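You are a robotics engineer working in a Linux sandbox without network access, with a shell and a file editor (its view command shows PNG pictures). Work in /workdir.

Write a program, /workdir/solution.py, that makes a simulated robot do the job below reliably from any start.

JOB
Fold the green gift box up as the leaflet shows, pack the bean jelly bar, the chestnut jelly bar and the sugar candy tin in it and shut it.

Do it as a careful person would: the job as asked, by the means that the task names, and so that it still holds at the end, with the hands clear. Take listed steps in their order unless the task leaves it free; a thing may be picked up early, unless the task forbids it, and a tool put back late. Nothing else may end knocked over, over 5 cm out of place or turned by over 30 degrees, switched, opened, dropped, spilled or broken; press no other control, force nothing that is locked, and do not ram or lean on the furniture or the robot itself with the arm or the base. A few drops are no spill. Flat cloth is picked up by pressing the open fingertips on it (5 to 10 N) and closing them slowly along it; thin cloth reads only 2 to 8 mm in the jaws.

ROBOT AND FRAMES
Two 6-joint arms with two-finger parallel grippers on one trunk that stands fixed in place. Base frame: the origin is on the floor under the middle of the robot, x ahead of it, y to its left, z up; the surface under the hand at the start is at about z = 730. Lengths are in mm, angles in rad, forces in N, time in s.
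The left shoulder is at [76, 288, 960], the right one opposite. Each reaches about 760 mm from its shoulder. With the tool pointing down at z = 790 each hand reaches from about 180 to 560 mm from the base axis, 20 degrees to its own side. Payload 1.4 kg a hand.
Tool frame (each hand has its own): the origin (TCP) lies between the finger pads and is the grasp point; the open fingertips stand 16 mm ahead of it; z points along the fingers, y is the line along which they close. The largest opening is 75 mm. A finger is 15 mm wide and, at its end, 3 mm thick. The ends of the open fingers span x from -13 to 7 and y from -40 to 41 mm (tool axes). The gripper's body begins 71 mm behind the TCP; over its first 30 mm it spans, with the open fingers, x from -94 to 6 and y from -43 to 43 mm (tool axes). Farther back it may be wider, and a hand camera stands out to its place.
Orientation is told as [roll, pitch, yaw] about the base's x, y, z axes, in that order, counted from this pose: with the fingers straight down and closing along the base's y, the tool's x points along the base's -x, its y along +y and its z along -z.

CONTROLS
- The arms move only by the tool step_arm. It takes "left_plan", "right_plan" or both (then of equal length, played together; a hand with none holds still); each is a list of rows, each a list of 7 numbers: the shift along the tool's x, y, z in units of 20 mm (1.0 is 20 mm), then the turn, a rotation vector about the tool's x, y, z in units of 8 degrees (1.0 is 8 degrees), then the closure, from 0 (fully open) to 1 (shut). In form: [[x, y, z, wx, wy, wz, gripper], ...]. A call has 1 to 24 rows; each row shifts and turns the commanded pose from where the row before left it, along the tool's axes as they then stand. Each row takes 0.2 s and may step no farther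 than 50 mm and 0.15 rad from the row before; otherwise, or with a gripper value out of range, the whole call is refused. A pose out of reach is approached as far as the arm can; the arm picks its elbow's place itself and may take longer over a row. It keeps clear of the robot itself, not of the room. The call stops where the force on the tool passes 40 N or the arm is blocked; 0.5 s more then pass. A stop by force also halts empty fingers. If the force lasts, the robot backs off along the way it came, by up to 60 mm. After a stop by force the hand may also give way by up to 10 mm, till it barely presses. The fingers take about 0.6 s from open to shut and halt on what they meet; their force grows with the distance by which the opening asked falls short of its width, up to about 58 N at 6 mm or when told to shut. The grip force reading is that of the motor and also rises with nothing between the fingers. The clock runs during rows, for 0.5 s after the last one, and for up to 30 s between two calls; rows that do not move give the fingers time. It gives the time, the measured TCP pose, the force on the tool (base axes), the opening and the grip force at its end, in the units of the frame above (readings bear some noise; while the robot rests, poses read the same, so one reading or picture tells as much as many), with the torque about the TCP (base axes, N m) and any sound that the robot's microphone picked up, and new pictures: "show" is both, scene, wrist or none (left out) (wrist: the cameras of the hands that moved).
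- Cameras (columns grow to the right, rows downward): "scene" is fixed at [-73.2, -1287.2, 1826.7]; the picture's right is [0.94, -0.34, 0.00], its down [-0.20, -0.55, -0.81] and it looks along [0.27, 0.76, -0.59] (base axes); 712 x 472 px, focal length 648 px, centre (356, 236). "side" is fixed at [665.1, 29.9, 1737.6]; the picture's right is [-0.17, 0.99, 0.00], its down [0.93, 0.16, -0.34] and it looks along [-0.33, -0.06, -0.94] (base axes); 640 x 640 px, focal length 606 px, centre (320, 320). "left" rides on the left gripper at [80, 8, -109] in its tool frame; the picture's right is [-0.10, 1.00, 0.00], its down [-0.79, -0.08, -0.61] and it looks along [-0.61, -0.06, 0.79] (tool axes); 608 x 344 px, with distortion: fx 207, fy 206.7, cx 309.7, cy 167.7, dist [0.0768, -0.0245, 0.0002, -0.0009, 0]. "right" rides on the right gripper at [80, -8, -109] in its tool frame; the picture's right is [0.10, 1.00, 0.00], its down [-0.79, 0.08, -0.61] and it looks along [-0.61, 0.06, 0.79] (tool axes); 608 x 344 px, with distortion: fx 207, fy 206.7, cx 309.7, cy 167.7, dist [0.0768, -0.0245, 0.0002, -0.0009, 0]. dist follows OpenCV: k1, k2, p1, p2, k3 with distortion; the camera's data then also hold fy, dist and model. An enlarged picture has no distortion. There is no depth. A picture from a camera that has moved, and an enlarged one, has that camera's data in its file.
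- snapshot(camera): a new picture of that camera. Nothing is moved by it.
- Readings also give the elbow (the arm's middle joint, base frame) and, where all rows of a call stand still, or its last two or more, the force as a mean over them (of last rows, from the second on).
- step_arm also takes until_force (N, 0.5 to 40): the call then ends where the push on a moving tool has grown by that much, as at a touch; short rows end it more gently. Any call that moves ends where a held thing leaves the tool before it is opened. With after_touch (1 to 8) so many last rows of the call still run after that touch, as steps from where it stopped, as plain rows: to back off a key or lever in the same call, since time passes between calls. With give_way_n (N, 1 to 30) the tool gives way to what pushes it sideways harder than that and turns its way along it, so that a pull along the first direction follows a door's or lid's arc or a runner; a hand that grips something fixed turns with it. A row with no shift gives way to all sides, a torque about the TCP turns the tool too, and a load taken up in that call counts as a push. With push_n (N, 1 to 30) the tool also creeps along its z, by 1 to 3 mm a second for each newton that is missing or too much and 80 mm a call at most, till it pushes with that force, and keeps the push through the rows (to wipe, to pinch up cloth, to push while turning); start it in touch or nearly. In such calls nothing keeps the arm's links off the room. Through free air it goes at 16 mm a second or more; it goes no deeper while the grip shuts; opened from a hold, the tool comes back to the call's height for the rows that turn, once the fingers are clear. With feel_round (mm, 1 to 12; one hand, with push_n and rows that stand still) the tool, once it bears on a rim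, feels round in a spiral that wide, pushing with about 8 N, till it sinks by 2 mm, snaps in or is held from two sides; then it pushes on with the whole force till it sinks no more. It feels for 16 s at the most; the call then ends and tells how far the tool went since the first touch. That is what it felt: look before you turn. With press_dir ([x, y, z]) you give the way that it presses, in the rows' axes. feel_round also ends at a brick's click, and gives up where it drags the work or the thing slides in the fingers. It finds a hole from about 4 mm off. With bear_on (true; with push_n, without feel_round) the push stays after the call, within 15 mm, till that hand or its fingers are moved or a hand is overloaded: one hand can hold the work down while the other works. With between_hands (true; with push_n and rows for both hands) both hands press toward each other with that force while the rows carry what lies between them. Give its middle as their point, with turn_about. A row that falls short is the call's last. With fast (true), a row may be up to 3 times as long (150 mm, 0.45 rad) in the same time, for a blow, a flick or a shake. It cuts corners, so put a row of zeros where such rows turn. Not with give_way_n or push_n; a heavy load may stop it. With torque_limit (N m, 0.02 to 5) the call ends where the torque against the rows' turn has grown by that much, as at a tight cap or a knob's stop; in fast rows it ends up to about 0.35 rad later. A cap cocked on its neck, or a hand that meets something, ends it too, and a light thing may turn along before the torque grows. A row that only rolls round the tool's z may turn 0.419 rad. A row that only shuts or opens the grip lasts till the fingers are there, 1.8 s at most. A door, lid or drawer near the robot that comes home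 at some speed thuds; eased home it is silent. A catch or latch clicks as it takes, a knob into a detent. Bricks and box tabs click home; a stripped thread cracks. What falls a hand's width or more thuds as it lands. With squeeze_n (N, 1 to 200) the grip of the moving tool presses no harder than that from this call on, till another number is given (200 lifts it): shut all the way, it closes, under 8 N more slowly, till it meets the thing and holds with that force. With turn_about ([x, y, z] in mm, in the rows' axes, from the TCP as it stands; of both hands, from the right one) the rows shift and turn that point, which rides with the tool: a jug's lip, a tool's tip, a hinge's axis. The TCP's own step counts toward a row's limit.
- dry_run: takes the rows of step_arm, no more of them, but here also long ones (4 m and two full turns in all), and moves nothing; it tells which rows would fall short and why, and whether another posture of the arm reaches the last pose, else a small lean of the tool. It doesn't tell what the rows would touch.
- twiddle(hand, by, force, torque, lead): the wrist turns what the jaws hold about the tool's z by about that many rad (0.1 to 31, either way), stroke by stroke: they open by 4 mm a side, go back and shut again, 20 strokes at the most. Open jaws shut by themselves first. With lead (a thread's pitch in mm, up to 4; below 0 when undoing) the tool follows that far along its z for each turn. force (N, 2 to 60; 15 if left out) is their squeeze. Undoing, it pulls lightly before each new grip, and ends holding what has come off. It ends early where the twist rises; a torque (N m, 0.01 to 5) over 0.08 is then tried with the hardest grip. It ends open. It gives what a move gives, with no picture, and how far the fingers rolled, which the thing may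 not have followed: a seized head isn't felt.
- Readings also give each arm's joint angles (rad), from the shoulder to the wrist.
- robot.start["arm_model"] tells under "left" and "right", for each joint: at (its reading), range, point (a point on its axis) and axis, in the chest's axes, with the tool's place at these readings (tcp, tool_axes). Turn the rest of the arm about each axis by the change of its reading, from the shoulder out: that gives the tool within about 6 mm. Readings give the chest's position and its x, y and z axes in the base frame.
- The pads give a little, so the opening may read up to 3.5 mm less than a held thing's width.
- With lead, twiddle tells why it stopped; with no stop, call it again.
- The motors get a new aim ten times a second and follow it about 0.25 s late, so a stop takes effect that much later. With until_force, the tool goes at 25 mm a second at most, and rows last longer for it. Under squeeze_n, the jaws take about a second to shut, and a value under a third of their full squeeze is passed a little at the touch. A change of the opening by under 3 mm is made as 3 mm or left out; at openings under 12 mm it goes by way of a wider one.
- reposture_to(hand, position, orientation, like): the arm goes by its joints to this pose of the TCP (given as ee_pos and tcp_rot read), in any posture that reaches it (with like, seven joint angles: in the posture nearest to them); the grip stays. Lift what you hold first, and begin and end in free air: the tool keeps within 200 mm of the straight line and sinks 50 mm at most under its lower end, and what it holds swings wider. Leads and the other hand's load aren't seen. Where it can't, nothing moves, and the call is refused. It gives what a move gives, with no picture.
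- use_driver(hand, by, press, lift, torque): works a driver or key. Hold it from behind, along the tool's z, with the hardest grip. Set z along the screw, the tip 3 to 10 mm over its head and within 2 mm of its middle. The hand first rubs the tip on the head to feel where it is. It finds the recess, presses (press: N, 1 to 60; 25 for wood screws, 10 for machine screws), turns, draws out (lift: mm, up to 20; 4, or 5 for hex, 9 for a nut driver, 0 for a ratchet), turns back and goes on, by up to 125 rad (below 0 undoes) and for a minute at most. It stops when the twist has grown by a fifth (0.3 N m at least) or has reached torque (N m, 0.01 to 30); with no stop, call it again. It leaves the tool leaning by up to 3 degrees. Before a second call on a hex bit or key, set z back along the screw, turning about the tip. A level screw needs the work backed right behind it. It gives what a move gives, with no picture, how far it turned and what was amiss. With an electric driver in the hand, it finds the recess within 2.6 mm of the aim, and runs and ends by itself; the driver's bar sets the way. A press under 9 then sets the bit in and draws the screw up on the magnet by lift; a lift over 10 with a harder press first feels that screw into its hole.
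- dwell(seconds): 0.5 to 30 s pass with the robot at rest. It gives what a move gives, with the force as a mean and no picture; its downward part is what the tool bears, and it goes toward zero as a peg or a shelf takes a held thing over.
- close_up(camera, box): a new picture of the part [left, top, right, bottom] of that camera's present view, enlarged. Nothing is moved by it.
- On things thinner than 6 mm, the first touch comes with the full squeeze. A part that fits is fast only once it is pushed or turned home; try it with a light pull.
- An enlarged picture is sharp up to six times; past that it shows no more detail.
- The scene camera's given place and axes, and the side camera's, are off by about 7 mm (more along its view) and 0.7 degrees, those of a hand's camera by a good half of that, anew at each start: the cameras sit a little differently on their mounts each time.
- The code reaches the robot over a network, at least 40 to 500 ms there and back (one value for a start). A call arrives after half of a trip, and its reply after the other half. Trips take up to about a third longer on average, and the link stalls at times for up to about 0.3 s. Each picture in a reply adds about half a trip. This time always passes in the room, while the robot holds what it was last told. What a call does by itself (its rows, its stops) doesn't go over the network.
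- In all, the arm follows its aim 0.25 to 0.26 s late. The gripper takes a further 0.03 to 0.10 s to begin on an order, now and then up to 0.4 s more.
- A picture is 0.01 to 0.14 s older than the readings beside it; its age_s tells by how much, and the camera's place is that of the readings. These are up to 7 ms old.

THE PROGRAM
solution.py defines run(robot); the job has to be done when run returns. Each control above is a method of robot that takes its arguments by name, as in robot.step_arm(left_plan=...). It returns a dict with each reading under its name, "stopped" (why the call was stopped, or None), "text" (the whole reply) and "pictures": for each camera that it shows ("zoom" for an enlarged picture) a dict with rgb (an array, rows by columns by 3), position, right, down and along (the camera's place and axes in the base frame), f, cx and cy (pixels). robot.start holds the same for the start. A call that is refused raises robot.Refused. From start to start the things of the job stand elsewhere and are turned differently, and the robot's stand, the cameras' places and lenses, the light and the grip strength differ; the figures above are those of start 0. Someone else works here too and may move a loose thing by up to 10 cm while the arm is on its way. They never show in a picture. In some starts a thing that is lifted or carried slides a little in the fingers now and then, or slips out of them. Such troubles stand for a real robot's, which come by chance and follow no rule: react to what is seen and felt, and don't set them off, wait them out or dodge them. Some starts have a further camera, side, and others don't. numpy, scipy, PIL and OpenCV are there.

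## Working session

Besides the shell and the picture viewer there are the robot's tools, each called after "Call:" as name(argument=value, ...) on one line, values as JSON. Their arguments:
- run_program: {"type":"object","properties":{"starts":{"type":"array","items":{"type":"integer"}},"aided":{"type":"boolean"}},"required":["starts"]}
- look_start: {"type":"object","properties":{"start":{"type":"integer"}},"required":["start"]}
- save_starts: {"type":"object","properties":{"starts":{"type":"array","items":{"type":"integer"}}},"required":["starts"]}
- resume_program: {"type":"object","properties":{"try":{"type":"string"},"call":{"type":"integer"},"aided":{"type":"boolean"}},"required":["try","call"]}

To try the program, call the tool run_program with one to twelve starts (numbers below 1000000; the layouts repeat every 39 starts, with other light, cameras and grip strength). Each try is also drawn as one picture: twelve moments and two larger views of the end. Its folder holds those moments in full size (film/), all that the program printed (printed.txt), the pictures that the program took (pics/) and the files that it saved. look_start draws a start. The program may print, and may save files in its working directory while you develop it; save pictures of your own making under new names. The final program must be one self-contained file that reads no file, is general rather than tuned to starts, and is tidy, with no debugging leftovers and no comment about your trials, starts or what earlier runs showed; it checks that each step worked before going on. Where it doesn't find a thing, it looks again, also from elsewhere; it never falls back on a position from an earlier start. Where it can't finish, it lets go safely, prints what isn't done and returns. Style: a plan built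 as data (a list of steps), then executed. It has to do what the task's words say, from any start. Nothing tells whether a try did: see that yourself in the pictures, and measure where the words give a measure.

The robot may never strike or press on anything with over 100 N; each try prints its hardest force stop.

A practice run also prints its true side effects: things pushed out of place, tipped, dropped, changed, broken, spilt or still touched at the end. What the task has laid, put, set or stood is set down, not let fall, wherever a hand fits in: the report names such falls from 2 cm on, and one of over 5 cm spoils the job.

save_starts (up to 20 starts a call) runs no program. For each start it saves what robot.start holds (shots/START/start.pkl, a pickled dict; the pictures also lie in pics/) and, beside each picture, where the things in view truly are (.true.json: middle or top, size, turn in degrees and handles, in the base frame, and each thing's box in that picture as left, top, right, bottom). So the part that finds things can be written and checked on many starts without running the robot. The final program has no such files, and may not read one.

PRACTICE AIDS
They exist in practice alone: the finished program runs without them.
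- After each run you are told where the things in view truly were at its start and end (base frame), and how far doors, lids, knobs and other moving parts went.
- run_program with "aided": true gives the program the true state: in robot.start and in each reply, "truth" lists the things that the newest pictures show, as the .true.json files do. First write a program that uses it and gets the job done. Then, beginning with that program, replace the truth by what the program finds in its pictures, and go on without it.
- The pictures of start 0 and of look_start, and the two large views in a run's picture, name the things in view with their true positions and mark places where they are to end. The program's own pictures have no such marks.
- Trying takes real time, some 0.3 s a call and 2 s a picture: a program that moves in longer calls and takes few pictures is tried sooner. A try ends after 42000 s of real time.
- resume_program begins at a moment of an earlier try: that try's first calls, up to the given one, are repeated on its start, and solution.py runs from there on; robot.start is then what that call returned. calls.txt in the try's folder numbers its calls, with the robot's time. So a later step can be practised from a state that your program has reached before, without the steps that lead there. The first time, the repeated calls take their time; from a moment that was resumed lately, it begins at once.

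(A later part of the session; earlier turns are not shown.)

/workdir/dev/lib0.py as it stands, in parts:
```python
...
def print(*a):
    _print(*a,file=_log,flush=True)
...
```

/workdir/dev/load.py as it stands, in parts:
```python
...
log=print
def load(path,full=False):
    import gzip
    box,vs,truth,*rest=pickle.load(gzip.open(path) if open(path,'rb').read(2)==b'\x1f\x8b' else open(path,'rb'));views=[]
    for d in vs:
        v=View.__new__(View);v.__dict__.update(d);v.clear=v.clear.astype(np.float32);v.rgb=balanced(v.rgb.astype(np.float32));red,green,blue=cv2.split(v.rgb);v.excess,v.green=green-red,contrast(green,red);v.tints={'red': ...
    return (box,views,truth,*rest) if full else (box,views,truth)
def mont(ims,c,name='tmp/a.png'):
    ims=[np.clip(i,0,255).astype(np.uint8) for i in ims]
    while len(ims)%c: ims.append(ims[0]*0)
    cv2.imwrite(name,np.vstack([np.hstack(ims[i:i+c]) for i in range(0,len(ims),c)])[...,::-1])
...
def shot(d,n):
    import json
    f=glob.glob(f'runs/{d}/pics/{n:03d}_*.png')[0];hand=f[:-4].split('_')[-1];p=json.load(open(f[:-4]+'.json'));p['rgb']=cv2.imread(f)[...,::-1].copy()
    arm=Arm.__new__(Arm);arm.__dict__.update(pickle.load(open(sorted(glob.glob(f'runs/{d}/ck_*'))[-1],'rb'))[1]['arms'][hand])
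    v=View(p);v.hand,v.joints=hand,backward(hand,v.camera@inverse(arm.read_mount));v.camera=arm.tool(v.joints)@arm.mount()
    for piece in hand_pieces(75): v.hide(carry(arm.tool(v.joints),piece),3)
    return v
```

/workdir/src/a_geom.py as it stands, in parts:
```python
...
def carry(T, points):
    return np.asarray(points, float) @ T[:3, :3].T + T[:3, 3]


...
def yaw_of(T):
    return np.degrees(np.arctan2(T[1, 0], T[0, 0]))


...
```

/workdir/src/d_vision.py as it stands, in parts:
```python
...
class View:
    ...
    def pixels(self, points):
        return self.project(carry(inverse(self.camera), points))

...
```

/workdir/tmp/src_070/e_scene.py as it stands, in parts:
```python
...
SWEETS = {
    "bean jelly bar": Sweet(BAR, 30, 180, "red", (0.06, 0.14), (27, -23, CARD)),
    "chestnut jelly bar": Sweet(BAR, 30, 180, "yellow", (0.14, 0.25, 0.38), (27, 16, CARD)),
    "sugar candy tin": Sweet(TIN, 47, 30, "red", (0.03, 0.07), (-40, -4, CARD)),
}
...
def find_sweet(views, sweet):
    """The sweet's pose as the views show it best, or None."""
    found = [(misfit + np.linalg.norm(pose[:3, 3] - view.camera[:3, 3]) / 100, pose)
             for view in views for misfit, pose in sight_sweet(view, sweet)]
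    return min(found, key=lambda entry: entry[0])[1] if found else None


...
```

```bash
cd /workdir; cat src/d_vision.py | head -120; ls runs/071_start3 | head -5; ls runs/071_start3/pics | head -12; ls runs/071_start3/pics | wc -l; head -20 runs/071_start3/calls.txt; ./s.py 071_start3 320 420 | head -80
```

```text
# ---------------------------------------------------------------- seeing the blank

def balanced(rgb):
    """The picture without its colour cast, taking the table's mat for grey."""
    for tolerance in (0.35, 0.15):
        pixels = rgb[::4, ::4].reshape(-1, 3)
        grey = pixels[pixels.min(1) > np.maximum(50, (1 - tolerance) * pixels.max(1))]
        if len(grey) > 100:
            rgb = rgb / np.median(grey / grey.mean(1, keepdims=True), 0)
    return rgb


def contrast(a, b):
    return (a - b) / (a + b + 12)


class View:
    """A picture freed of distortion, with its camera's frame and the part of it that shows the room."""

    def __init__(self, picture):
        rgb = picture["rgb"]
        self.focal = vec(picture["f"], picture.get("fy") or picture["f"])
        self.centre = vec(picture["cx"], picture["cy"])
        self.camera = camera_frame(picture)
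        self.clear = np.ones(rgb.shape[:2], np.float32)
        if picture.get("dist") is not None:
            K = np.vstack([np.c_[np.diag(self.focal), self.centre], [0, 0, 1]])
            maps = cv2.initUndistortRectifyMap(K, vec(*picture["dist"]), None, K, rgb.shape[1::-1], cv2.CV_32FC1)
            rgb, self.clear = (cv2.remap(image, *maps, cv2.INTER_LINEAR) for image in (rgb, self.clear))
        self.clear = cv2.erode(self.clear, np.ones((5, 5), np.uint8), borderValue=0)
        self.rgb = balanced(cv2.GaussianBlur(rgb.astype(np.float32), (0, 0), 0.7))
        red, green, blue = cv2.split(self.rgb)
        self.excess, self.green = green - red, contrast(green, red)
        self.tints = {"red": contrast((red + blue) / 2, green), "yellow": contrast(np.minimum(red, green), blue)}
        self.doubt = vec(0.7, 0.7, 0.7, 0.003, 0.003, 0.003)

    def project(self, points):
        return points[..., :2] / np.maximum(points[..., 2:], 5) * self.focal + self.centre

    def pixels(self, points):
        return self.project(carry(inverse(self.camera), points))

    def rays(self, pixels):
        return np.c_[(pixels - self.centre) / self.focal, np.ones(len(pixels))]

    def hide(self, piece, margin):
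        """Mask a convex thing, given by its corners in the base frame."""
        points = carry(inverse(self.camera), piece)
        if points[:, 2].max() > 5:
            hull = cv2.convexHull(self.project(points).astype(np.int32))
            cv2.fillConvexPoly(self.clear, hull, 0)
            cv2.polylines(self.clear, [hull], True, 0, 2 * margin)


def sample(image, pixels):
    grid = pixels.astype(np.float32).reshape(len(pixels), -1, 2)
    values = cv2.remap(image, grid[..., 0], grid[..., 1], cv2.INTER_LINEAR)
    return values.reshape(pixels.shape[:-1] + image.shape[2:])


def card_depth(frames, rays):
    """The depth of the nearest green face along each ray; frames are in camera axes."""
    depth = np.full(len(rays), np.inf)
    for name, T in frames.items():
        eye, directions = inverse(T)[:3, 3], rays @ T[:3, :3]
        reach = ((CARD if eye[2] > CARD / 2 else 0) - eye[2]) / (directions[:, 2] + 1e-12)
        hit = (reach > 0) & inside(PANELS[name][3], eye[:2] + reach[:, None] * directions[:, :2])
        depth = np.where(hit, np.minimum(depth, reach), depth)
    return depth


Edges = namedtuple("Edges", "panel point normal offset found")


def match_edges(view, camera, frames, reach, chosen=slice(None)):
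    """Wherever the green should end, at a brown rim or against the room, by how many pixels that is off."""
    frames = {name: inverse(camera) @ T for name, T in frames.items()}
    index = np.arange(len(EDGE_PANEL))[chosen].repeat(2)
    panel, cut = EDGE_PANEL[index], EDGE_CUT[index]
    stack, parent = np.array([frames[name] for name in NAMES])[[panel, PARENTS[panel]], :3]
    across, outward = stack[:, :, 2], np.einsum("nij,nj->ni", stack[:, :, :2], EDGE_NORMAL[index])
    middle = np.einsum("nij,nj->ni", stack[:, :, :2], EDGE_PLACE[index]) + across * CARD / 2 + stack[:, :, 3]
    aside = unit(np.cross(np.cross(outward, across), middle)) * np.resize((1, -1), (len(index), 1))
    rim = np.sign(dot(outward, middle)) * dot(across, aside)
    point = middle + CARD / 2 * np.where(cut[:, None], np.sign(rim)[:, None] * across, aside)
    pixel, normal = view.project(point), unit(aside[:, :2] / view.focal)
    rays = np.vstack([view.rays(pixel + shift * normal) for shift in (-3, 1, 3.5)])
    before, here, beyond = card_depth(frames, rays).reshape(3, -1) - point[:, 2]
    rimmed = cut & (dot(outward, middle) < 0) & (np.abs(rim) * CARD * view.focal[0] > 1.5 * point[:, 2])
    grazing = np.minimum(*(np.abs(dot(axis, unit(middle))) for axis in (across, parent[:, :, 2]))) < 0.15
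    shows = ((point[:, 2] > 20) & np.isfinite(before) & (here > -2) & (cut | ~grazing)
             & (np.minimum(sample(view.clear, pixel - 3 * normal), sample(view.clear, pixel + 3 * normal)) > 0.99)
             & (np.isinf(np.minimum(here, beyond)) | rimmed & (np.maximum(before, beyond) > 8)))
    steps = np.arange(-reach - 2, reach + 2.1, 0.5)
    line = pixel[:, None] + steps[:, None] * normal[:, None]
    excess, green, clear = (sample(image, line) for image in (view.excess, view.green, view.clear))
    drop = excess[:, 2:-6] - excess[:, 6:-2]
    ends = ((green[:, :-8] > 0.13) & (np.minimum(green[:, 6:-2], green[:, 8:]) < 0.65 * green[:, :-8])
            & (drop > 3) & (np.minimum(clear[:, :-8], clear[:, 8:]) > 0.99))
    ends = ends[:, 1:-1] & (drop[:, 1:-1] >= np.maximum(drop[:, :-2], drop[:, 2:]))
    steps = steps[5:-5]
    rows, best = np.arange(len(ends)), np.where(ends, np.abs(steps), np.inf).argmin(1)
    a, b, c = (drop[rows, best + k] for k in range(3))
    offset = steps[best] + 0.25 * (a - c) / np.minimum(a - 2 * b + c, -1e-6)
    return Edges(*(values[shows] for values in (panel, point, normal, offset, ends[rows, best])))


CARRIED_BY = np.array([[crease in lineage(name) for crease in CREASES] for name in NAMES])
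Fit = namedtuple("Fit", "box folds cameras weights hits misses")


def fit_blank(views, box, folds, box_doubt, fold_doubt, reaches):
    """Fit the box's place, its folds and small camera errors to the edges in the views."""
    doubt = np.concatenate([box_doubt, np.radians(fold_doubt)] + [view.doubt for view in views])
    change = np.zeros(len(doubt))

    def state():
        moved = frame(box[:3, 3] + change[:3], turn(change[3:6]) @ box[:3, :3])
        bent = {name: folds[name] + np.degrees(d) for name, d in zip(CREASES, change[6:20])}
        return moved, bent, [view.camera @ frame(d[:3], turn(d[3:]))
calls.txt
ck_000.pkl
ck_026.pkl
ck_036.pkl
ck_046.pkl
000_left.json
000_left.png
000_right.json
000_right.png
000_scene.json
000_scene.png
000_side.json
000_side.png
002_left.json
002_left.png
003_right.json
003_right.png
270
1 2.9 s step_arm
2 3.0 s snapshot
3 3.1 s snapshot
4 5.7 s step_arm
5 5.8 s snapshot
6 5.9 s snapshot
7 10.4 s step_arm
8 10.5 s snapshot
9 14.4 s step_arm
10 14.5 s snapshot
11 18.1 s step_arm
12 18.2 s snapshot
13 22.1 s step_arm
14 22.2 s snapshot
15 26.4 s step_arm
16 27.2 s reposture_to
17 30.3 s step_arm
18 30.4 s snapshot
19 34.2 s step_arm
20 34.3 s snapshot
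071_start3 
fold back wall @323 !! 332 stopped in row 9 (right hand): the held thing left the tool |339 588/175 [419 100] -103 BW35(39) FLAP67(70)
pack bean jelly bar @339 sweet 342 bean [444 357] 0 bench [-36.1 256.5] ([9.7, -1.5], 0, 0, 739) sweet 349 bean [445 70] 166 bench [32 -22.4] ([11.2, -4.6], -1, 0, 742)
pack chestnut jelly bar @349 sweet 352 chest [580 279] 89 bench [115.1 211.6] ([7.4, -4.3], -1, 0, 739) sweet 359 chest [450 108] 165 bench [27.9 15.3] ([8, -5], -2, 0, 742)
pack sugar candy tin @359 sweet 362 sugar [515 -213] 2 bench [165.6 -281.8] ([3 , -7.8], 32, 0, 739) HALT 370 the sugar candy tin is not where it was
find sugar candy tin @372
find sugar candy tin @417
```

```bash
cd /workdir; cat src/c_blank.py; python3 - <<'E'
exec(open('dev/load.py').read())
S=pickle.load(open('tmp/scenes.pkl','rb'))
for k,(box,front,right,leaf,sw) in S.items():
    print(k,'box',box[:2,3].round(),round(yaw_of(box)),'front',front,'right',right,'leaf',leaf is not None and leaf[:2,3],[ (tuple(p[:2,3].round()),round(yaw_of(p))) for p in sw.values()])
E
```

```text
# ---------------------------------------------------------------- the blank
# Box frame: origin on the table under the middle of the floor panel, u toward the lid, v to the left.

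CARD = 3.0


def mirrored(half):
    return half + [(u, -v) for u, v in reversed(half)]


def blank_panels():
    """name -> (parent, point on the crease, axis about which it folds up, outline)"""
    panels = {
        "floor": (None, (0, 0), (0, 1), mirrored([(-59.1, 81.5), (59.2, 81.5)])),
        "front wall": ("floor", (-59.1, 0), (0, 1), mirrored([(-100, 83), (-59.1, 83)])),
        "wall top": ("front wall", (-100, 0), (0, 1), mirrored([(-106.9, 78.8), (-100, 79.2)])),
        "inner wall": ("wall top", (-106.9, 0), (0, 1), mirrored(
            [(-146.3, 27), (-149.3, 30), (-149.3, 60), (-146.3, 63.5), (-146.3, 75.7), (-106.9, 78.8)])),
        "back wall": ("floor", (59.2, 0), (0, -1), mirrored([(59.2, 81.5), (100, 81.5)])),
        "lid": ("back wall", (100, 0), (0, -1), mirrored([(100, 77), (208.7, 77)])),
        "lid flap": ("lid", (208.7, 0), (0, -1), mirrored([(208.7, 72.2), (241.3, 60.8)])),
    }
    for name, s in HANDS.items():
        pairs = {
            " side": ("floor", (0, 81.5), (s, 0), [(-55.8, 81.5), (-55.8, 122.7), (55.8, 122.7), (55.8, 81.5)]),
            " front ear": (name + " side", (-55.8, 100), (0, 1),
                           [(-55.8, 84.8), (-109, 84.8), (-109, 110.2), (-89.8, 120.5), (-55.8, 120.5)]),
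            " back ear": (name + " side", (55.8, 100), (0, -1),
                          [(55.8, 120.5), (84.4, 120.5), (103.9, 110.3), (103.9, 84.8), (55.8, 84.8)]),
            " lid wing": ("lid", (150, 77), (s, 0),
                          [(107.3, 77), (108, 83.2), (111.2, 88.5), (119.5, 96.8), (130.2, 103.7),
                           (142.8, 110), (189, 110), (202.4, 77)]),
        }
        for part, (parent, (u, v), axis, outline) in pairs.items():
            panels[name + part] = (parent, (u, s * v), axis, [(a, s * b) for a, b in outline])
    return {name: (parent, vec(*point, CARD / 2), vec(*axis, 0), np.array(outline, float))
            for name, (parent, point, axis, outline) in panels.items()}


PANELS = blank_panels()
NAMES = list(PANELS)
CREASES = NAMES[1:]
PARENTS = np.array([NAMES.index(panel[0] or "floor") for panel in PANELS.values()])


def lineage(name):
    return [] if name == "floor" else [name] + lineage(PANELS[name][0])


def panel_frames(box, folds):
    """Where each panel's flat coordinates lie, given the box's frame and the folds in degrees."""
    frames = {"floor": box}
    for name in CREASES:
        parent, point, axis, _ = PANELS[name]
        frames[name] = frames[parent] @ about(point, turn(axis * np.radians(folds[name])))
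    return frames


def blank_edges(spacing=3.0):
    """Points along the panels' edges: their panels, flat places and outward normals, and whether they are cut or creased."""
    rows = []
    for index, name in enumerate(NAMES):
        outline = PANELS[name][3]
        for a, b in zip(outline, np.roll(outline, -1, 0)):
            count = int(np.linalg.norm(b - a) / spacing)
            if count < 2:
                continue
            points = a + np.outer((np.arange(count) + 0.5) / count, b - a)
            normal = unit(vec(a[1] - b[1], b[0] - a[0]))
            if inside(outline, (a + b)[None] / 2 + 0.5 * normal)[0]:
                normal = -normal
            joined = np.array([inside(panel[3], points + 0.5 * normal) for panel in PANELS.values()]).T
            rows += [(index, point, normal, not row.any()) for point, row in zip(points, joined) if not row[:index].any()]
    return map(np.array, zip(*rows))


EDGE_PANEL, EDGE_PLACE, EDGE_NORMAL, EDGE_CUT = blank_edges()
MIDDLE = vec(46, 0, 0)


@lru_cache(maxsize=None)
def panel_cloud(name):
    grid = corners(np.arange(-148, 242, 6), np.arange(-120, 121, 6), [CARD / 2])
    return grid[inside(PANELS[name][3], grid[:, :2])]


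def blank_cloud(box, folds):
    """Points all over the card."""
    return np.vstack([carry(T, panel_cloud(name)) for name, T in panel_frames(box, folds).items()])


def between(start, goal):
    """Poses of the flat blank as its middle goes straight from one pose to the other and it turns evenly."""
    a, b, twist = carry(start, MIDDLE), carry(goal, MIDDLE), wrap(yaw_of(goal) - yaw_of(start))
    count = 2 + int(max(abs(twist) / 8, np.linalg.norm(b - a) / 25))
    return [frame(a + (b - a) * t, rz(yaw_of(start) + twist * t)) @ frame(-MIDDLE) for t in np.linspace(0, 1, count)]


def slide_spots(poses, front):
    """A spot on the blank for each hand that stays on the table, within reach and apart from the other in all poses."""
    spots = corners(np.arange(-130, 231, 20), np.arange(-100, 101, 20), [CARD])
    spots = spots[np.any([inside(panel[3], spots[:, :2]) for panel in PANELS.values()], 0)
                  & (np.linalg.norm(spots[:, None, :2] - EDGE_PLACE[EDGE_CUT], axis=2).min(1) > 14)]
    places = np.array([carry(pose, spots)[:, :2] for pose in poses])
    ahead = np.minimum(places[..., 0] - 280, 4 * (places[..., 0] - front - 20))
    ease = [np.minimum(500 - np.linalg.norm(places - (30, 245 * s), axis=2), ahead).min(0) for s in HANDS.values()]
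    apart = (places[:, :, None, 1] - places[:, None, :, 1]).min(0) - 70
    span = np.linalg.norm(spots[:, None] - spots, axis=2)
    score = np.minimum(np.minimum(ease[0][:, None], ease[1]), np.minimum(apart, 30)) + np.minimum(span, 230) / 4
    return spots[list(np.unravel_index(score.argmax(), score.shape))]



0 box [ 464. -141.] 4 front 266.0 right -446.0 leaf [644. 224.] [((np.float64(330.0), np.float64(121.0)), 151), ((np.float64(416.0), np.float64(88.0)), -92), ((np.float64(476.0), np.float64(-327.0)), -21)]
2 box [267.  88.] -22 front 154.0 right -298.0 leaf [532. 344.] [((np.float64(242.0), np.float64(275.0)), -22), ((np.float64(366.0), np.float64(347.0)), 177), ((np.float64(247.0), np.float64(-147.0)), -16)]
3 box [478.  69.] -24 front 302.0 right -306.0 leaf [700. 380.] [((np.float64(452.0), np.float64(251.0)), -31), ((np.float64(578.0), np.float64(278.0)), 90), ((np.float64(453.0), np.float64(-110.0)), 163)]
4 box [453. -91.] -102 front 186.0 right -350.0 leaf [588. 320.] [((np.float64(290.0), np.float64(17.0)), 117), ((np.float64(407.0), np.float64(241.0)), -51), ((np.float64(265.0), np.float64(-148.0)), 42)]
5 box [426.  47.] 12 front 294.0 right -250.0 leaf [668. 368.] [((np.float64(460.0), np.float64(349.0)), 149), ((np.float64(532.0), np.float64(248.0)), -55), ((np.float64(545.0), np.float64(-151.0)), -22)]
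7 box [ 350. -123.] -20 front 202.0 right -454.0 leaf [612. 224.] [((np.float64(511.0), np.float64(124.0)), 68), ((np.float64(281.0), np.float64(44.0)), -164), ((np.float64(308.0), np.float64(-317.0)), -144)]
9 box [255.  22.] 4 front 130.0 right -306.0 leaf [532. 356.] [((np.float64(195.0), np.float64(269.0)), -25), ((np.float64(306.0), np.float64(262.0)), -43), ((np.float64(313.0), np.float64(-154.0)), -34)]
10 box [495.  63.] 173 front 358.0 right -298.0 leaf False [((np.float64(508.0), np.float64(284.0)), -82), ((np.float64(601.0), np.float64(258.0)), 74), ((np.float64(518.0), np.float64(-166.0)), 121)]
11 box [312. -98.] 18 front 150.0 right -450.0 leaf [524. 212.] [((np.float64(414.0), np.float64(216.0)), -109), ((np.float64(215.0), np.float64(100.0)), -168), ((np.float64(247.0), np.float64(-331.0)), -138)]
13 box [372. 135.] -26 front 194.0 right -246.0 leaf [588. 416.] [((np.float64(381.0), np.float64(411.0)), 37), ((np.float64(314.0), np.float64(320.0)), 21), ((np.float64(445.0), np.float64(-83.0)), -8)]
16 box [322.  27.] -19 front 158.0 right -302.0 leaf [482. 368.] [((np.float64(241.0), np.float64(302.0)), 149), ((np.float64(401.0), np.float64(359.0)), -171), ((np.float64(350.0), np.float64(-218.0)), 16)]
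18 box [523. 159.] -45 front 346.0 right -246.0 leaf [764. 452.] [((np.float64(633.0), np.float64(344.0)), -128), ((np.float64(511.0), np.float64(438.0)), 132), ((np.float64(410.0), np.float64(6.0)), -54)]
```

```bash
cd /workdir; ls runs/071_start3/pics | grep png | tr '\n' ' '; echo; grep -E 'snapshot|close_up' runs/071_start3/calls.txt | awk '{print $1}' | tr '\n' ' '; ls runs/071_start3 | grep -E '^v_' | tr '\n' ' '; sed -n 120,200p src/d_vision.py
```

```text
000_left.png 000_right.png 000_scene.png 000_side.png 002_left.png 003_right.png 006_left.png 007_right.png 009_left.png 012_left.png 014_left.png 017_left.png 022_right.png 025_right.png 027_right.png 030_right.png 037_left.png 047_left.png 051_right.png 060_right.png 070_left.png 071_right.png 080_left.png 081_right.png 090_left.png 091_right.png 102_left.png 103_right.png 131_left.png 132_right.png 156_left.png 157_right.png 168_left.png 169_right.png 180_left.png 181_right.png 191_left.png 192_right.png 202_left.png 203_right.png 217_left.png 218_right.png 242_left.png 243_right.png 258_right.png 271_left.png 272_right.png 282_left.png 283_right.png 292_left.png 293_right.png 309_left.png 310_right.png 329_left.png 330_right.png 346_left.png 347_right.png 359_left.png 360_right.png 373_left.png 374_right.png 390_left.png 391_right.png 394_left.png 402_left.png 405_left.png 412_left.png 415_right.png 424_right.png 428_left.png 431_right.png 434_left.png 437_right.png 441_left.png 444_right.png 447_left.png 450_right.png 453_left.png 456_right.png 459_left.png 461_right.png 463_left.png 466_right.png 470_left.png 473_right.png 476_left.png 479_right.png 482_left.png 485_right.png 488_left.png 491_right.png 495_left.png 498_right.png 501_left.png 504_right.png 507_left.png 509_right.png 511_left.png 514_right.png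 517_left.png 520_right.png 523_left.png 527_right.png 530_left.png 533_right.png 536_left.png 539_right.png 542_left.png 545_right.png 548_left.png 551_right.png 554_left.png 556_right.png 558_left.png 562_right.png 565_left.png 568_right.png 571_left.png 574_right.png 577_left.png 580_right.png 583_left.png 586_right.png 589_left.png 593_right.png 596_left.png 599_right.png 602_left.png 604_right.png 606_left.png 609_right.png 612_left.png 615_right.png 616_scene.png 617_zoom.png 
2 3 5 6 8 10 12 14 18 20 22 24 29 36 39 46 53 54 61 62 69 70 78 79 103 104 124 125 134 135 144 145 154 155 164 165 177 178 201 202 215 227 228 237 238 246 247 262 263 280 281 296 297 309 310 322 323 338 339 342 349 352 359 362 370 374 377 380 383 386 389 392 395 398 401 404 406 408 411 414 417 420 423 426 429 432 435 438 441 444 447 450 452 454 457 460 463 466 469 472 475 478 481 484 487 490 493 496 498 500 503 506 509 512 515 518 521 524 527 530 533 536 539 542 544 546 549 552 555 556 557 v_054.pkl v_062.pkl v_070.pkl v_079.pkl v_104.pkl v_125.pkl v_135.pkl v_145.pkl v_155.pkl v_165.pkl v_178.pkl v_202.pkl v_215.pkl v_228.pkl v_238.pkl v_247.pkl v_263.pkl v_281.pkl v_297.pkl v_310.pkl v_323.pkl v_339.pkl         return moved, bent, [view.camera @ frame(d[:3], turn(d[3:]))
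                             for view, d in zip(views, change[20:].reshape(-1, 6))]

    for reach in reaches:
        moved, bent, cameras = state()
        frames = panel_frames(moved, bent)
        pivots = np.array([carry(frames[name], PANELS[name][1]) for name in CREASES])
        axes = np.array([frames[name][:3, :3] @ PANELS[name][2] for name in CREASES])
        matches = [match_edges(view, camera, frames, reach) for view, camera in zip(views, cameras)]
        blocks = []
        for k, (view, camera, edges) in enumerate(zip(views, cameras, matches)):
            point = edges.point[edges.found]
            slope = edges.normal[edges.found] * view.focal / point[:, 2:]
            slope = np.c_[slope, -(slope * point[:, :2]).sum(1) / point[:, 2]]
            place, pull = carry(camera, point), slope @ camera[:3, :3].T
            block = np.zeros((len(point), len(change)))
            block[:, :6] = np.c_[pull, np.cross(place - moved[:3, 3], pull)]
            block[:, 6:20] = ((np.cross(axes, place[:, None] - pivots) * pull[:, None]).sum(2)
                              * CARRIED_BY[edges.panel[edges.found]])
            block[:, 20 + 6 * k:26 + 6 * k] = -np.c_[slope, np.cross(point, slope)]
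            blocks.append(block)
        J, offset = np.vstack(blocks), np.concatenate([edges.offset[edges.found] for edges in matches])
        step, scale = np.zeros(len(change)), max(0.5, reach / 5)
        for spread in (4 * scale, 2 * scale, scale, scale):
            weight = 0.1 / (spread ** 2 + (offset - J @ step) ** 2)
            weights = J.T @ (J * weight[:, None])
            step = np.linalg.solve(weights + np.diag(doubt ** -2), J.T @ (weight * offset) - change / doubt ** 2)
        change += step
    panel = np.concatenate([edges.panel for edges in matches])
    close = np.concatenate([edges.found & (np.abs(edges.offset) < 1.2) for edges in matches])
    hits, misses = (np.bincount(panel[which], minlength=len(NAMES)) for which in (close, ~close))
    return Fit(*state(), weights, hits, misses)


def likeliest_folds(views, box, folds, guesses):
    """The folds, changed by that guess with which the edges that move agree best with the views."""
    if not guesses:
        return folds
    chosen = CARRIED_BY[:, [CREASES.index(crease) for crease in guesses[0]]].any(1)[EDGE_PANEL]

    def merit(bent):
        matches = [match_edges(view, view.camera, panel_frames(box, bent), 4, chosen) for view in views]
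        return sum(np.where(m.found, 1 - np.abs(m.offset) / 2, -1.5).sum() for m in matches)

    return max(({**folds, **guess} for guess in guesses), key=merit)


# ---------------------------------------------------------------- calibration

FINGER_BACK = [(11, 3.9), (5, 4.8), (-2, 6.2), (-10, 7.7), (-20, 11.7), (-30, 16.0), (-40, 20.3), (-48, 23.5)]


def finger_marks(arm, views):
    """Rays to the outline of the open fingers, with the tool points and directions that they measure."""
    image = np.mean([view.rgb[..., 1] + view.excess for view in views], 0)
    marks = [(vec(6, s * (JAWS / 2 + thick), z), vec(0, s, 0)) for s in (-1, 1) for z, thick in FINGER_BACK]
    marks += [(vec(5, s * (JAWS / 2 + 1.5), 17.3), vec(0, 0, 1)) for s in (-1, 1)]
    steps, found = np.arange(-7, 7, 0.1), []
    for point, direction in marks:
        line = views[0].project(carry(inverse(arm.mount()), point + steps[:, None] * direction))
        profile = cv2.GaussianBlur(sample(image, line), (1, 0), sigmaX=0.1, sigmaY=4).ravel()
        found.append((point, line[5 + np.argmax(profile[10:] - profile[:-10])], direction))
    return found


def calibrate(arms, sightings, box, marks):
    """Find both arms' errors and the box's place from camera poses measured against the flat blank."""
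    doubt = np.r_[np.radians([1, 0.7, 0.8, 4, 2.5, 2.5]), 20, 8, 8, 4, 4, 4, np.radians([0.3] * 3)]
    doubt = np.r_[doubt, doubt, 100, 100, 1]

    def placed(x):
        return frame(box[:3, 3] + (x[30], x[31], 0), turn([0, 0, x[32]]) @ box[:3, :3])

    def residuals(x):
        errors = dict(zip(HANDS, (x[:15], x[15:30])))
        parts = []
        for view, relative, root in sightings:
            arm, e = arms[view.hand], errors[view.hand]
            slip = inverse(placed(x) @ relative) @ arm.tool(view.joints, e) @ arm.mount(e)
            parts.append(root @ np.r_[slip[:3, 3], rotvec(slip[:3, :3])])
        for view, found in marks:
```

```bash
cd /workdir; python3 - <<'E'
s=open('dev/load.py').read()
s=s.replace("""    f=glob.glob(f'runs/{d}/pics/{n:03d}_*.png')[0];""","""    k=[int(l.split()[0]) for l in open(f'runs/{d}/calls.txt') if 'snapshot' in l or 'close_up' in l].index(n)
    f=[f for f in sorted(glob.glob(f'runs/{d}/pics/*.png')) if '/000_' not in f][k];""")
open('dev/load.py','w').write(s)
E
cat > tmp/t1.py <<'E'
exec(open('dev/load.py').read())
V=[shot('071_start3',370),shot('071_start3',359),shot('071_start13',340),shot('071_start16',405),shot('071_start3',362)]
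ims=[]
for v in V:
    g=lambda a:np.dstack([a*400+128]*3)
    ims+= [x[20:280,140:480] for x in (v.rgb,g(v.tints['red']),g(v.green*.5),g(v.tints['yellow']*.5))]
mont(ims,4)
E
python3 tmp/t1.py
```

```text
(no output)
```

View /workdir/tmp/a.png

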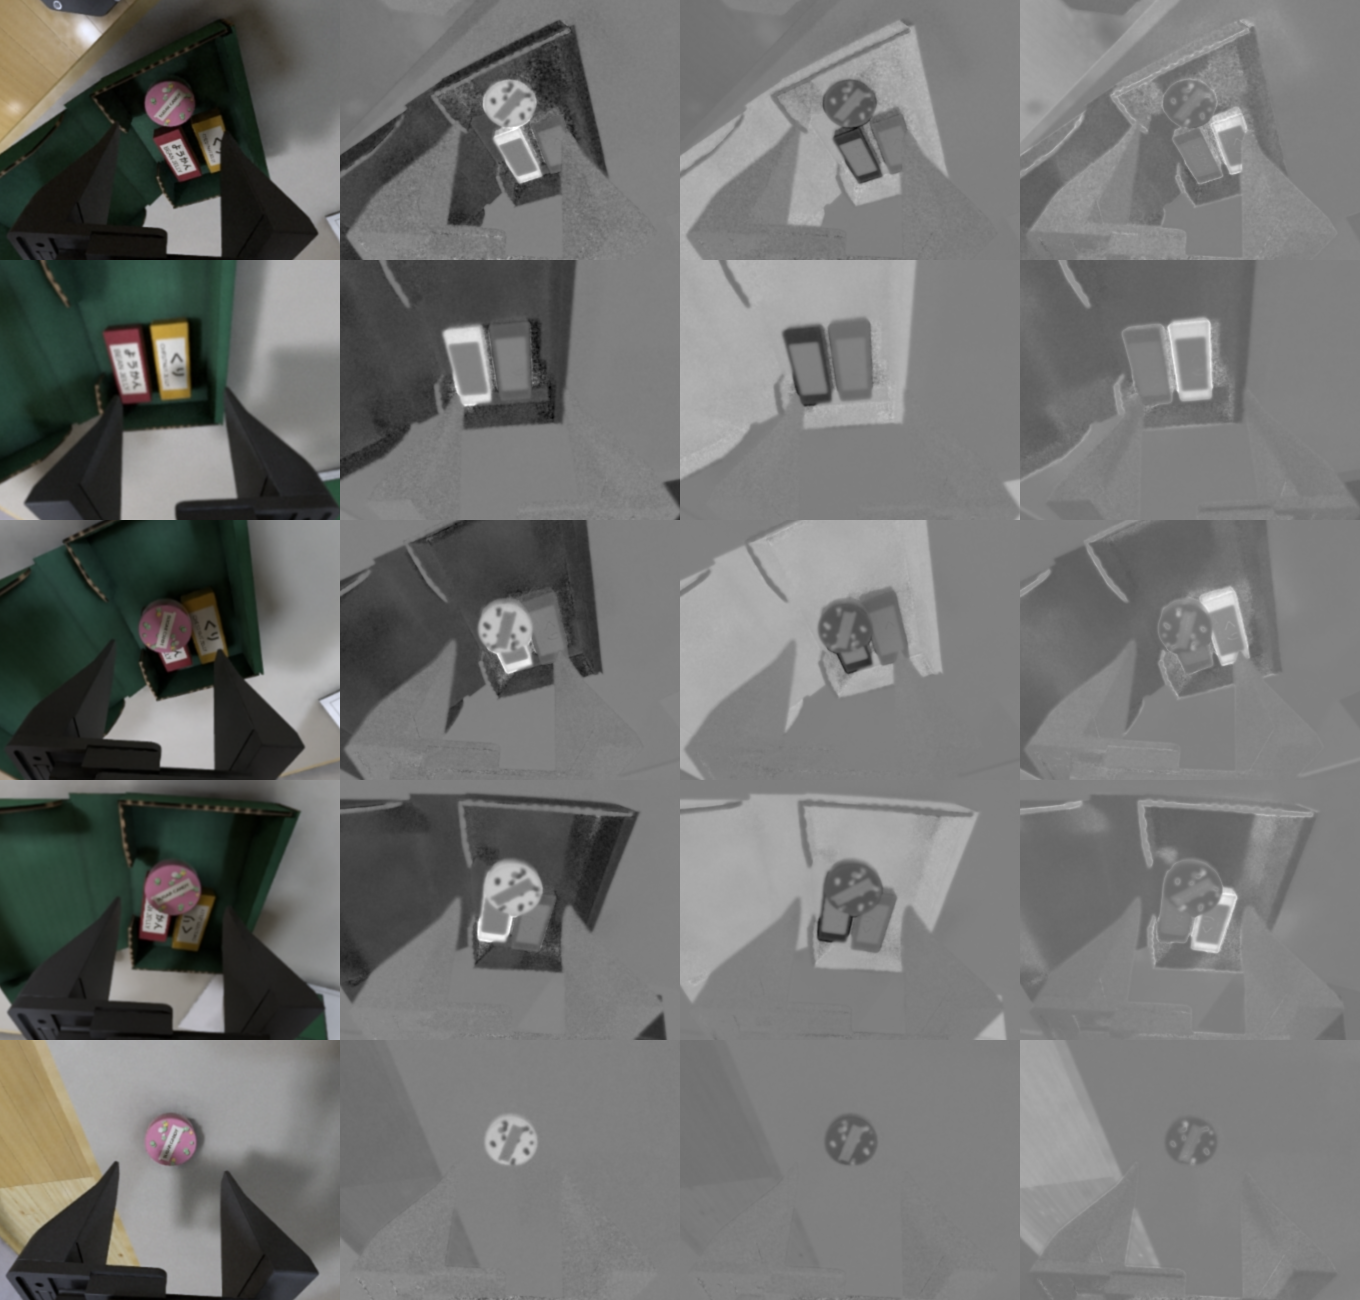

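```bash
cd /workdir; cat > tmp/t1.py <<'E'
exec(open('dev/load.py').read())
for d in sorted(glob.glob('runs/071_start*'))+sorted(glob.glob('runs/070_start*')):
    d=d[5:];seen=set()
    for l in open(f'runs/{d}/log.txt'):
        if l.startswith('  sweet'):
            n=int(l.split()[1]);name=[k for k in SWEETS if k.startswith(l.split()[2])][0]
            if 'chest' in name or name in seen: continue
            seen.add(name)
            v=shot(d,n);p=find_sweet([v],SWEETS[name])
            if p is None: print(d,n,'none');continue
            m=np.zeros(v.clear.shape,np.uint8);cv2.fillConvexPoly(m,cv2.convexHull(v.pixels(carry(p,SWEETS[name].shape)).astype(np.int32)),1)
            m=(m>0)&(v.tints['red']>0.1);r,g,b=v.rgb[m].T
            print(d,n,name[:5],np.median(v.rgb[m],0),'green',np.percentile(v.green[m],(2,20,50,80))*100,'hue',np.percentile((b-g)/(r-g),(5,20,50,80,95))*100)
E
python3 tmp/t1.py
```

```text
071_start0 29 bean  [111.7  52.   58.5] green [-41.6 -38.4 -34.6 -23.6] hue [-7.1 -0.4  8.1 12.4 13.8]
071_start0 461 sugar [189.3 132.6 162.3] green [-19.4 -18.4 -17.6 -15.7] hue [27.1 41.7 51.  55.9 57.8]
071_start13 29 sugar [179.9 123.6 153.5] green [-20.6 -19.5 -18.3 -16. ] hue [36.3 48.5 54.  58.  59. ]
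071_start13 312 bean  [95.  37.7 41.9] green [-44.7 -42.2 -34.8 -26.7] hue [-1.7  2.   6.5  9.1 10.8]
071_start16 29 sugar [202.1 140.7 173.1] green [-19.6 -18.7 -17.5 -15.6] hue [37.6 48.2 53.7 57.4 58.2]
071_start16 338 bean  [120.4  57.   65.6] green [-35.9 -34.7 -31.9 -23. ] hue [ 6.1  9.2 12.  13.5 14.3]
071_start18 31 sugar [123.1  80.2  99.3] green [-22.2 -21.  -19.4 -16.6] hue [25.5 36.3 45.3 57.1 59.3]
071_start18 404 bean  [98.1 47.9 53.9] green [-38.  -36.4 -34.4 -25.9] hue [-0.2  1.9  6.2 11.  13. ]
071_start3 29 bean  [121.7  57.7  66.5] green [-38.6 -37.  -33.5 -22. ] hue [ 2.9  6.8 11.  13.4 14.4]
071_start3 39 sugar [177.8 122.4 150.3] green [-20.2 -19.3 -18.  -15.8] hue [32.7 48.6 53.4 57.5 58.7]
071_start9 39 sugar [217.  151.9 186.7] green [-19.9 -18.7 -17.6 -15.7] hue [36.5 48.3 53.8 56.3 57.1]
070_start13 29 sugar [184.6 127.3 159.4] green [-21.3 -19.4 -18.3 -16. ] hue [35.  47.2 54.6 57.5 58.2]
070_start16 29 sugar [200.9 138.9 171.1] green [-19.6 -18.8 -17.6 -15.8] hue [36.9 47.6 53.4 57.2 58.1]
070_start18 38 sugar [141.9  96.1 118.9] green [-21.4 -20.  -18.8 -16.6] hue [32.7 45.1 52.  57.9 60.1]
070_start7 40 bean  [78.8 34.3 36.1] green [-45.2 -42.3 -35.4 -25.1] hue [-1.8  2.8  7.1 10.5 13.6]
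```

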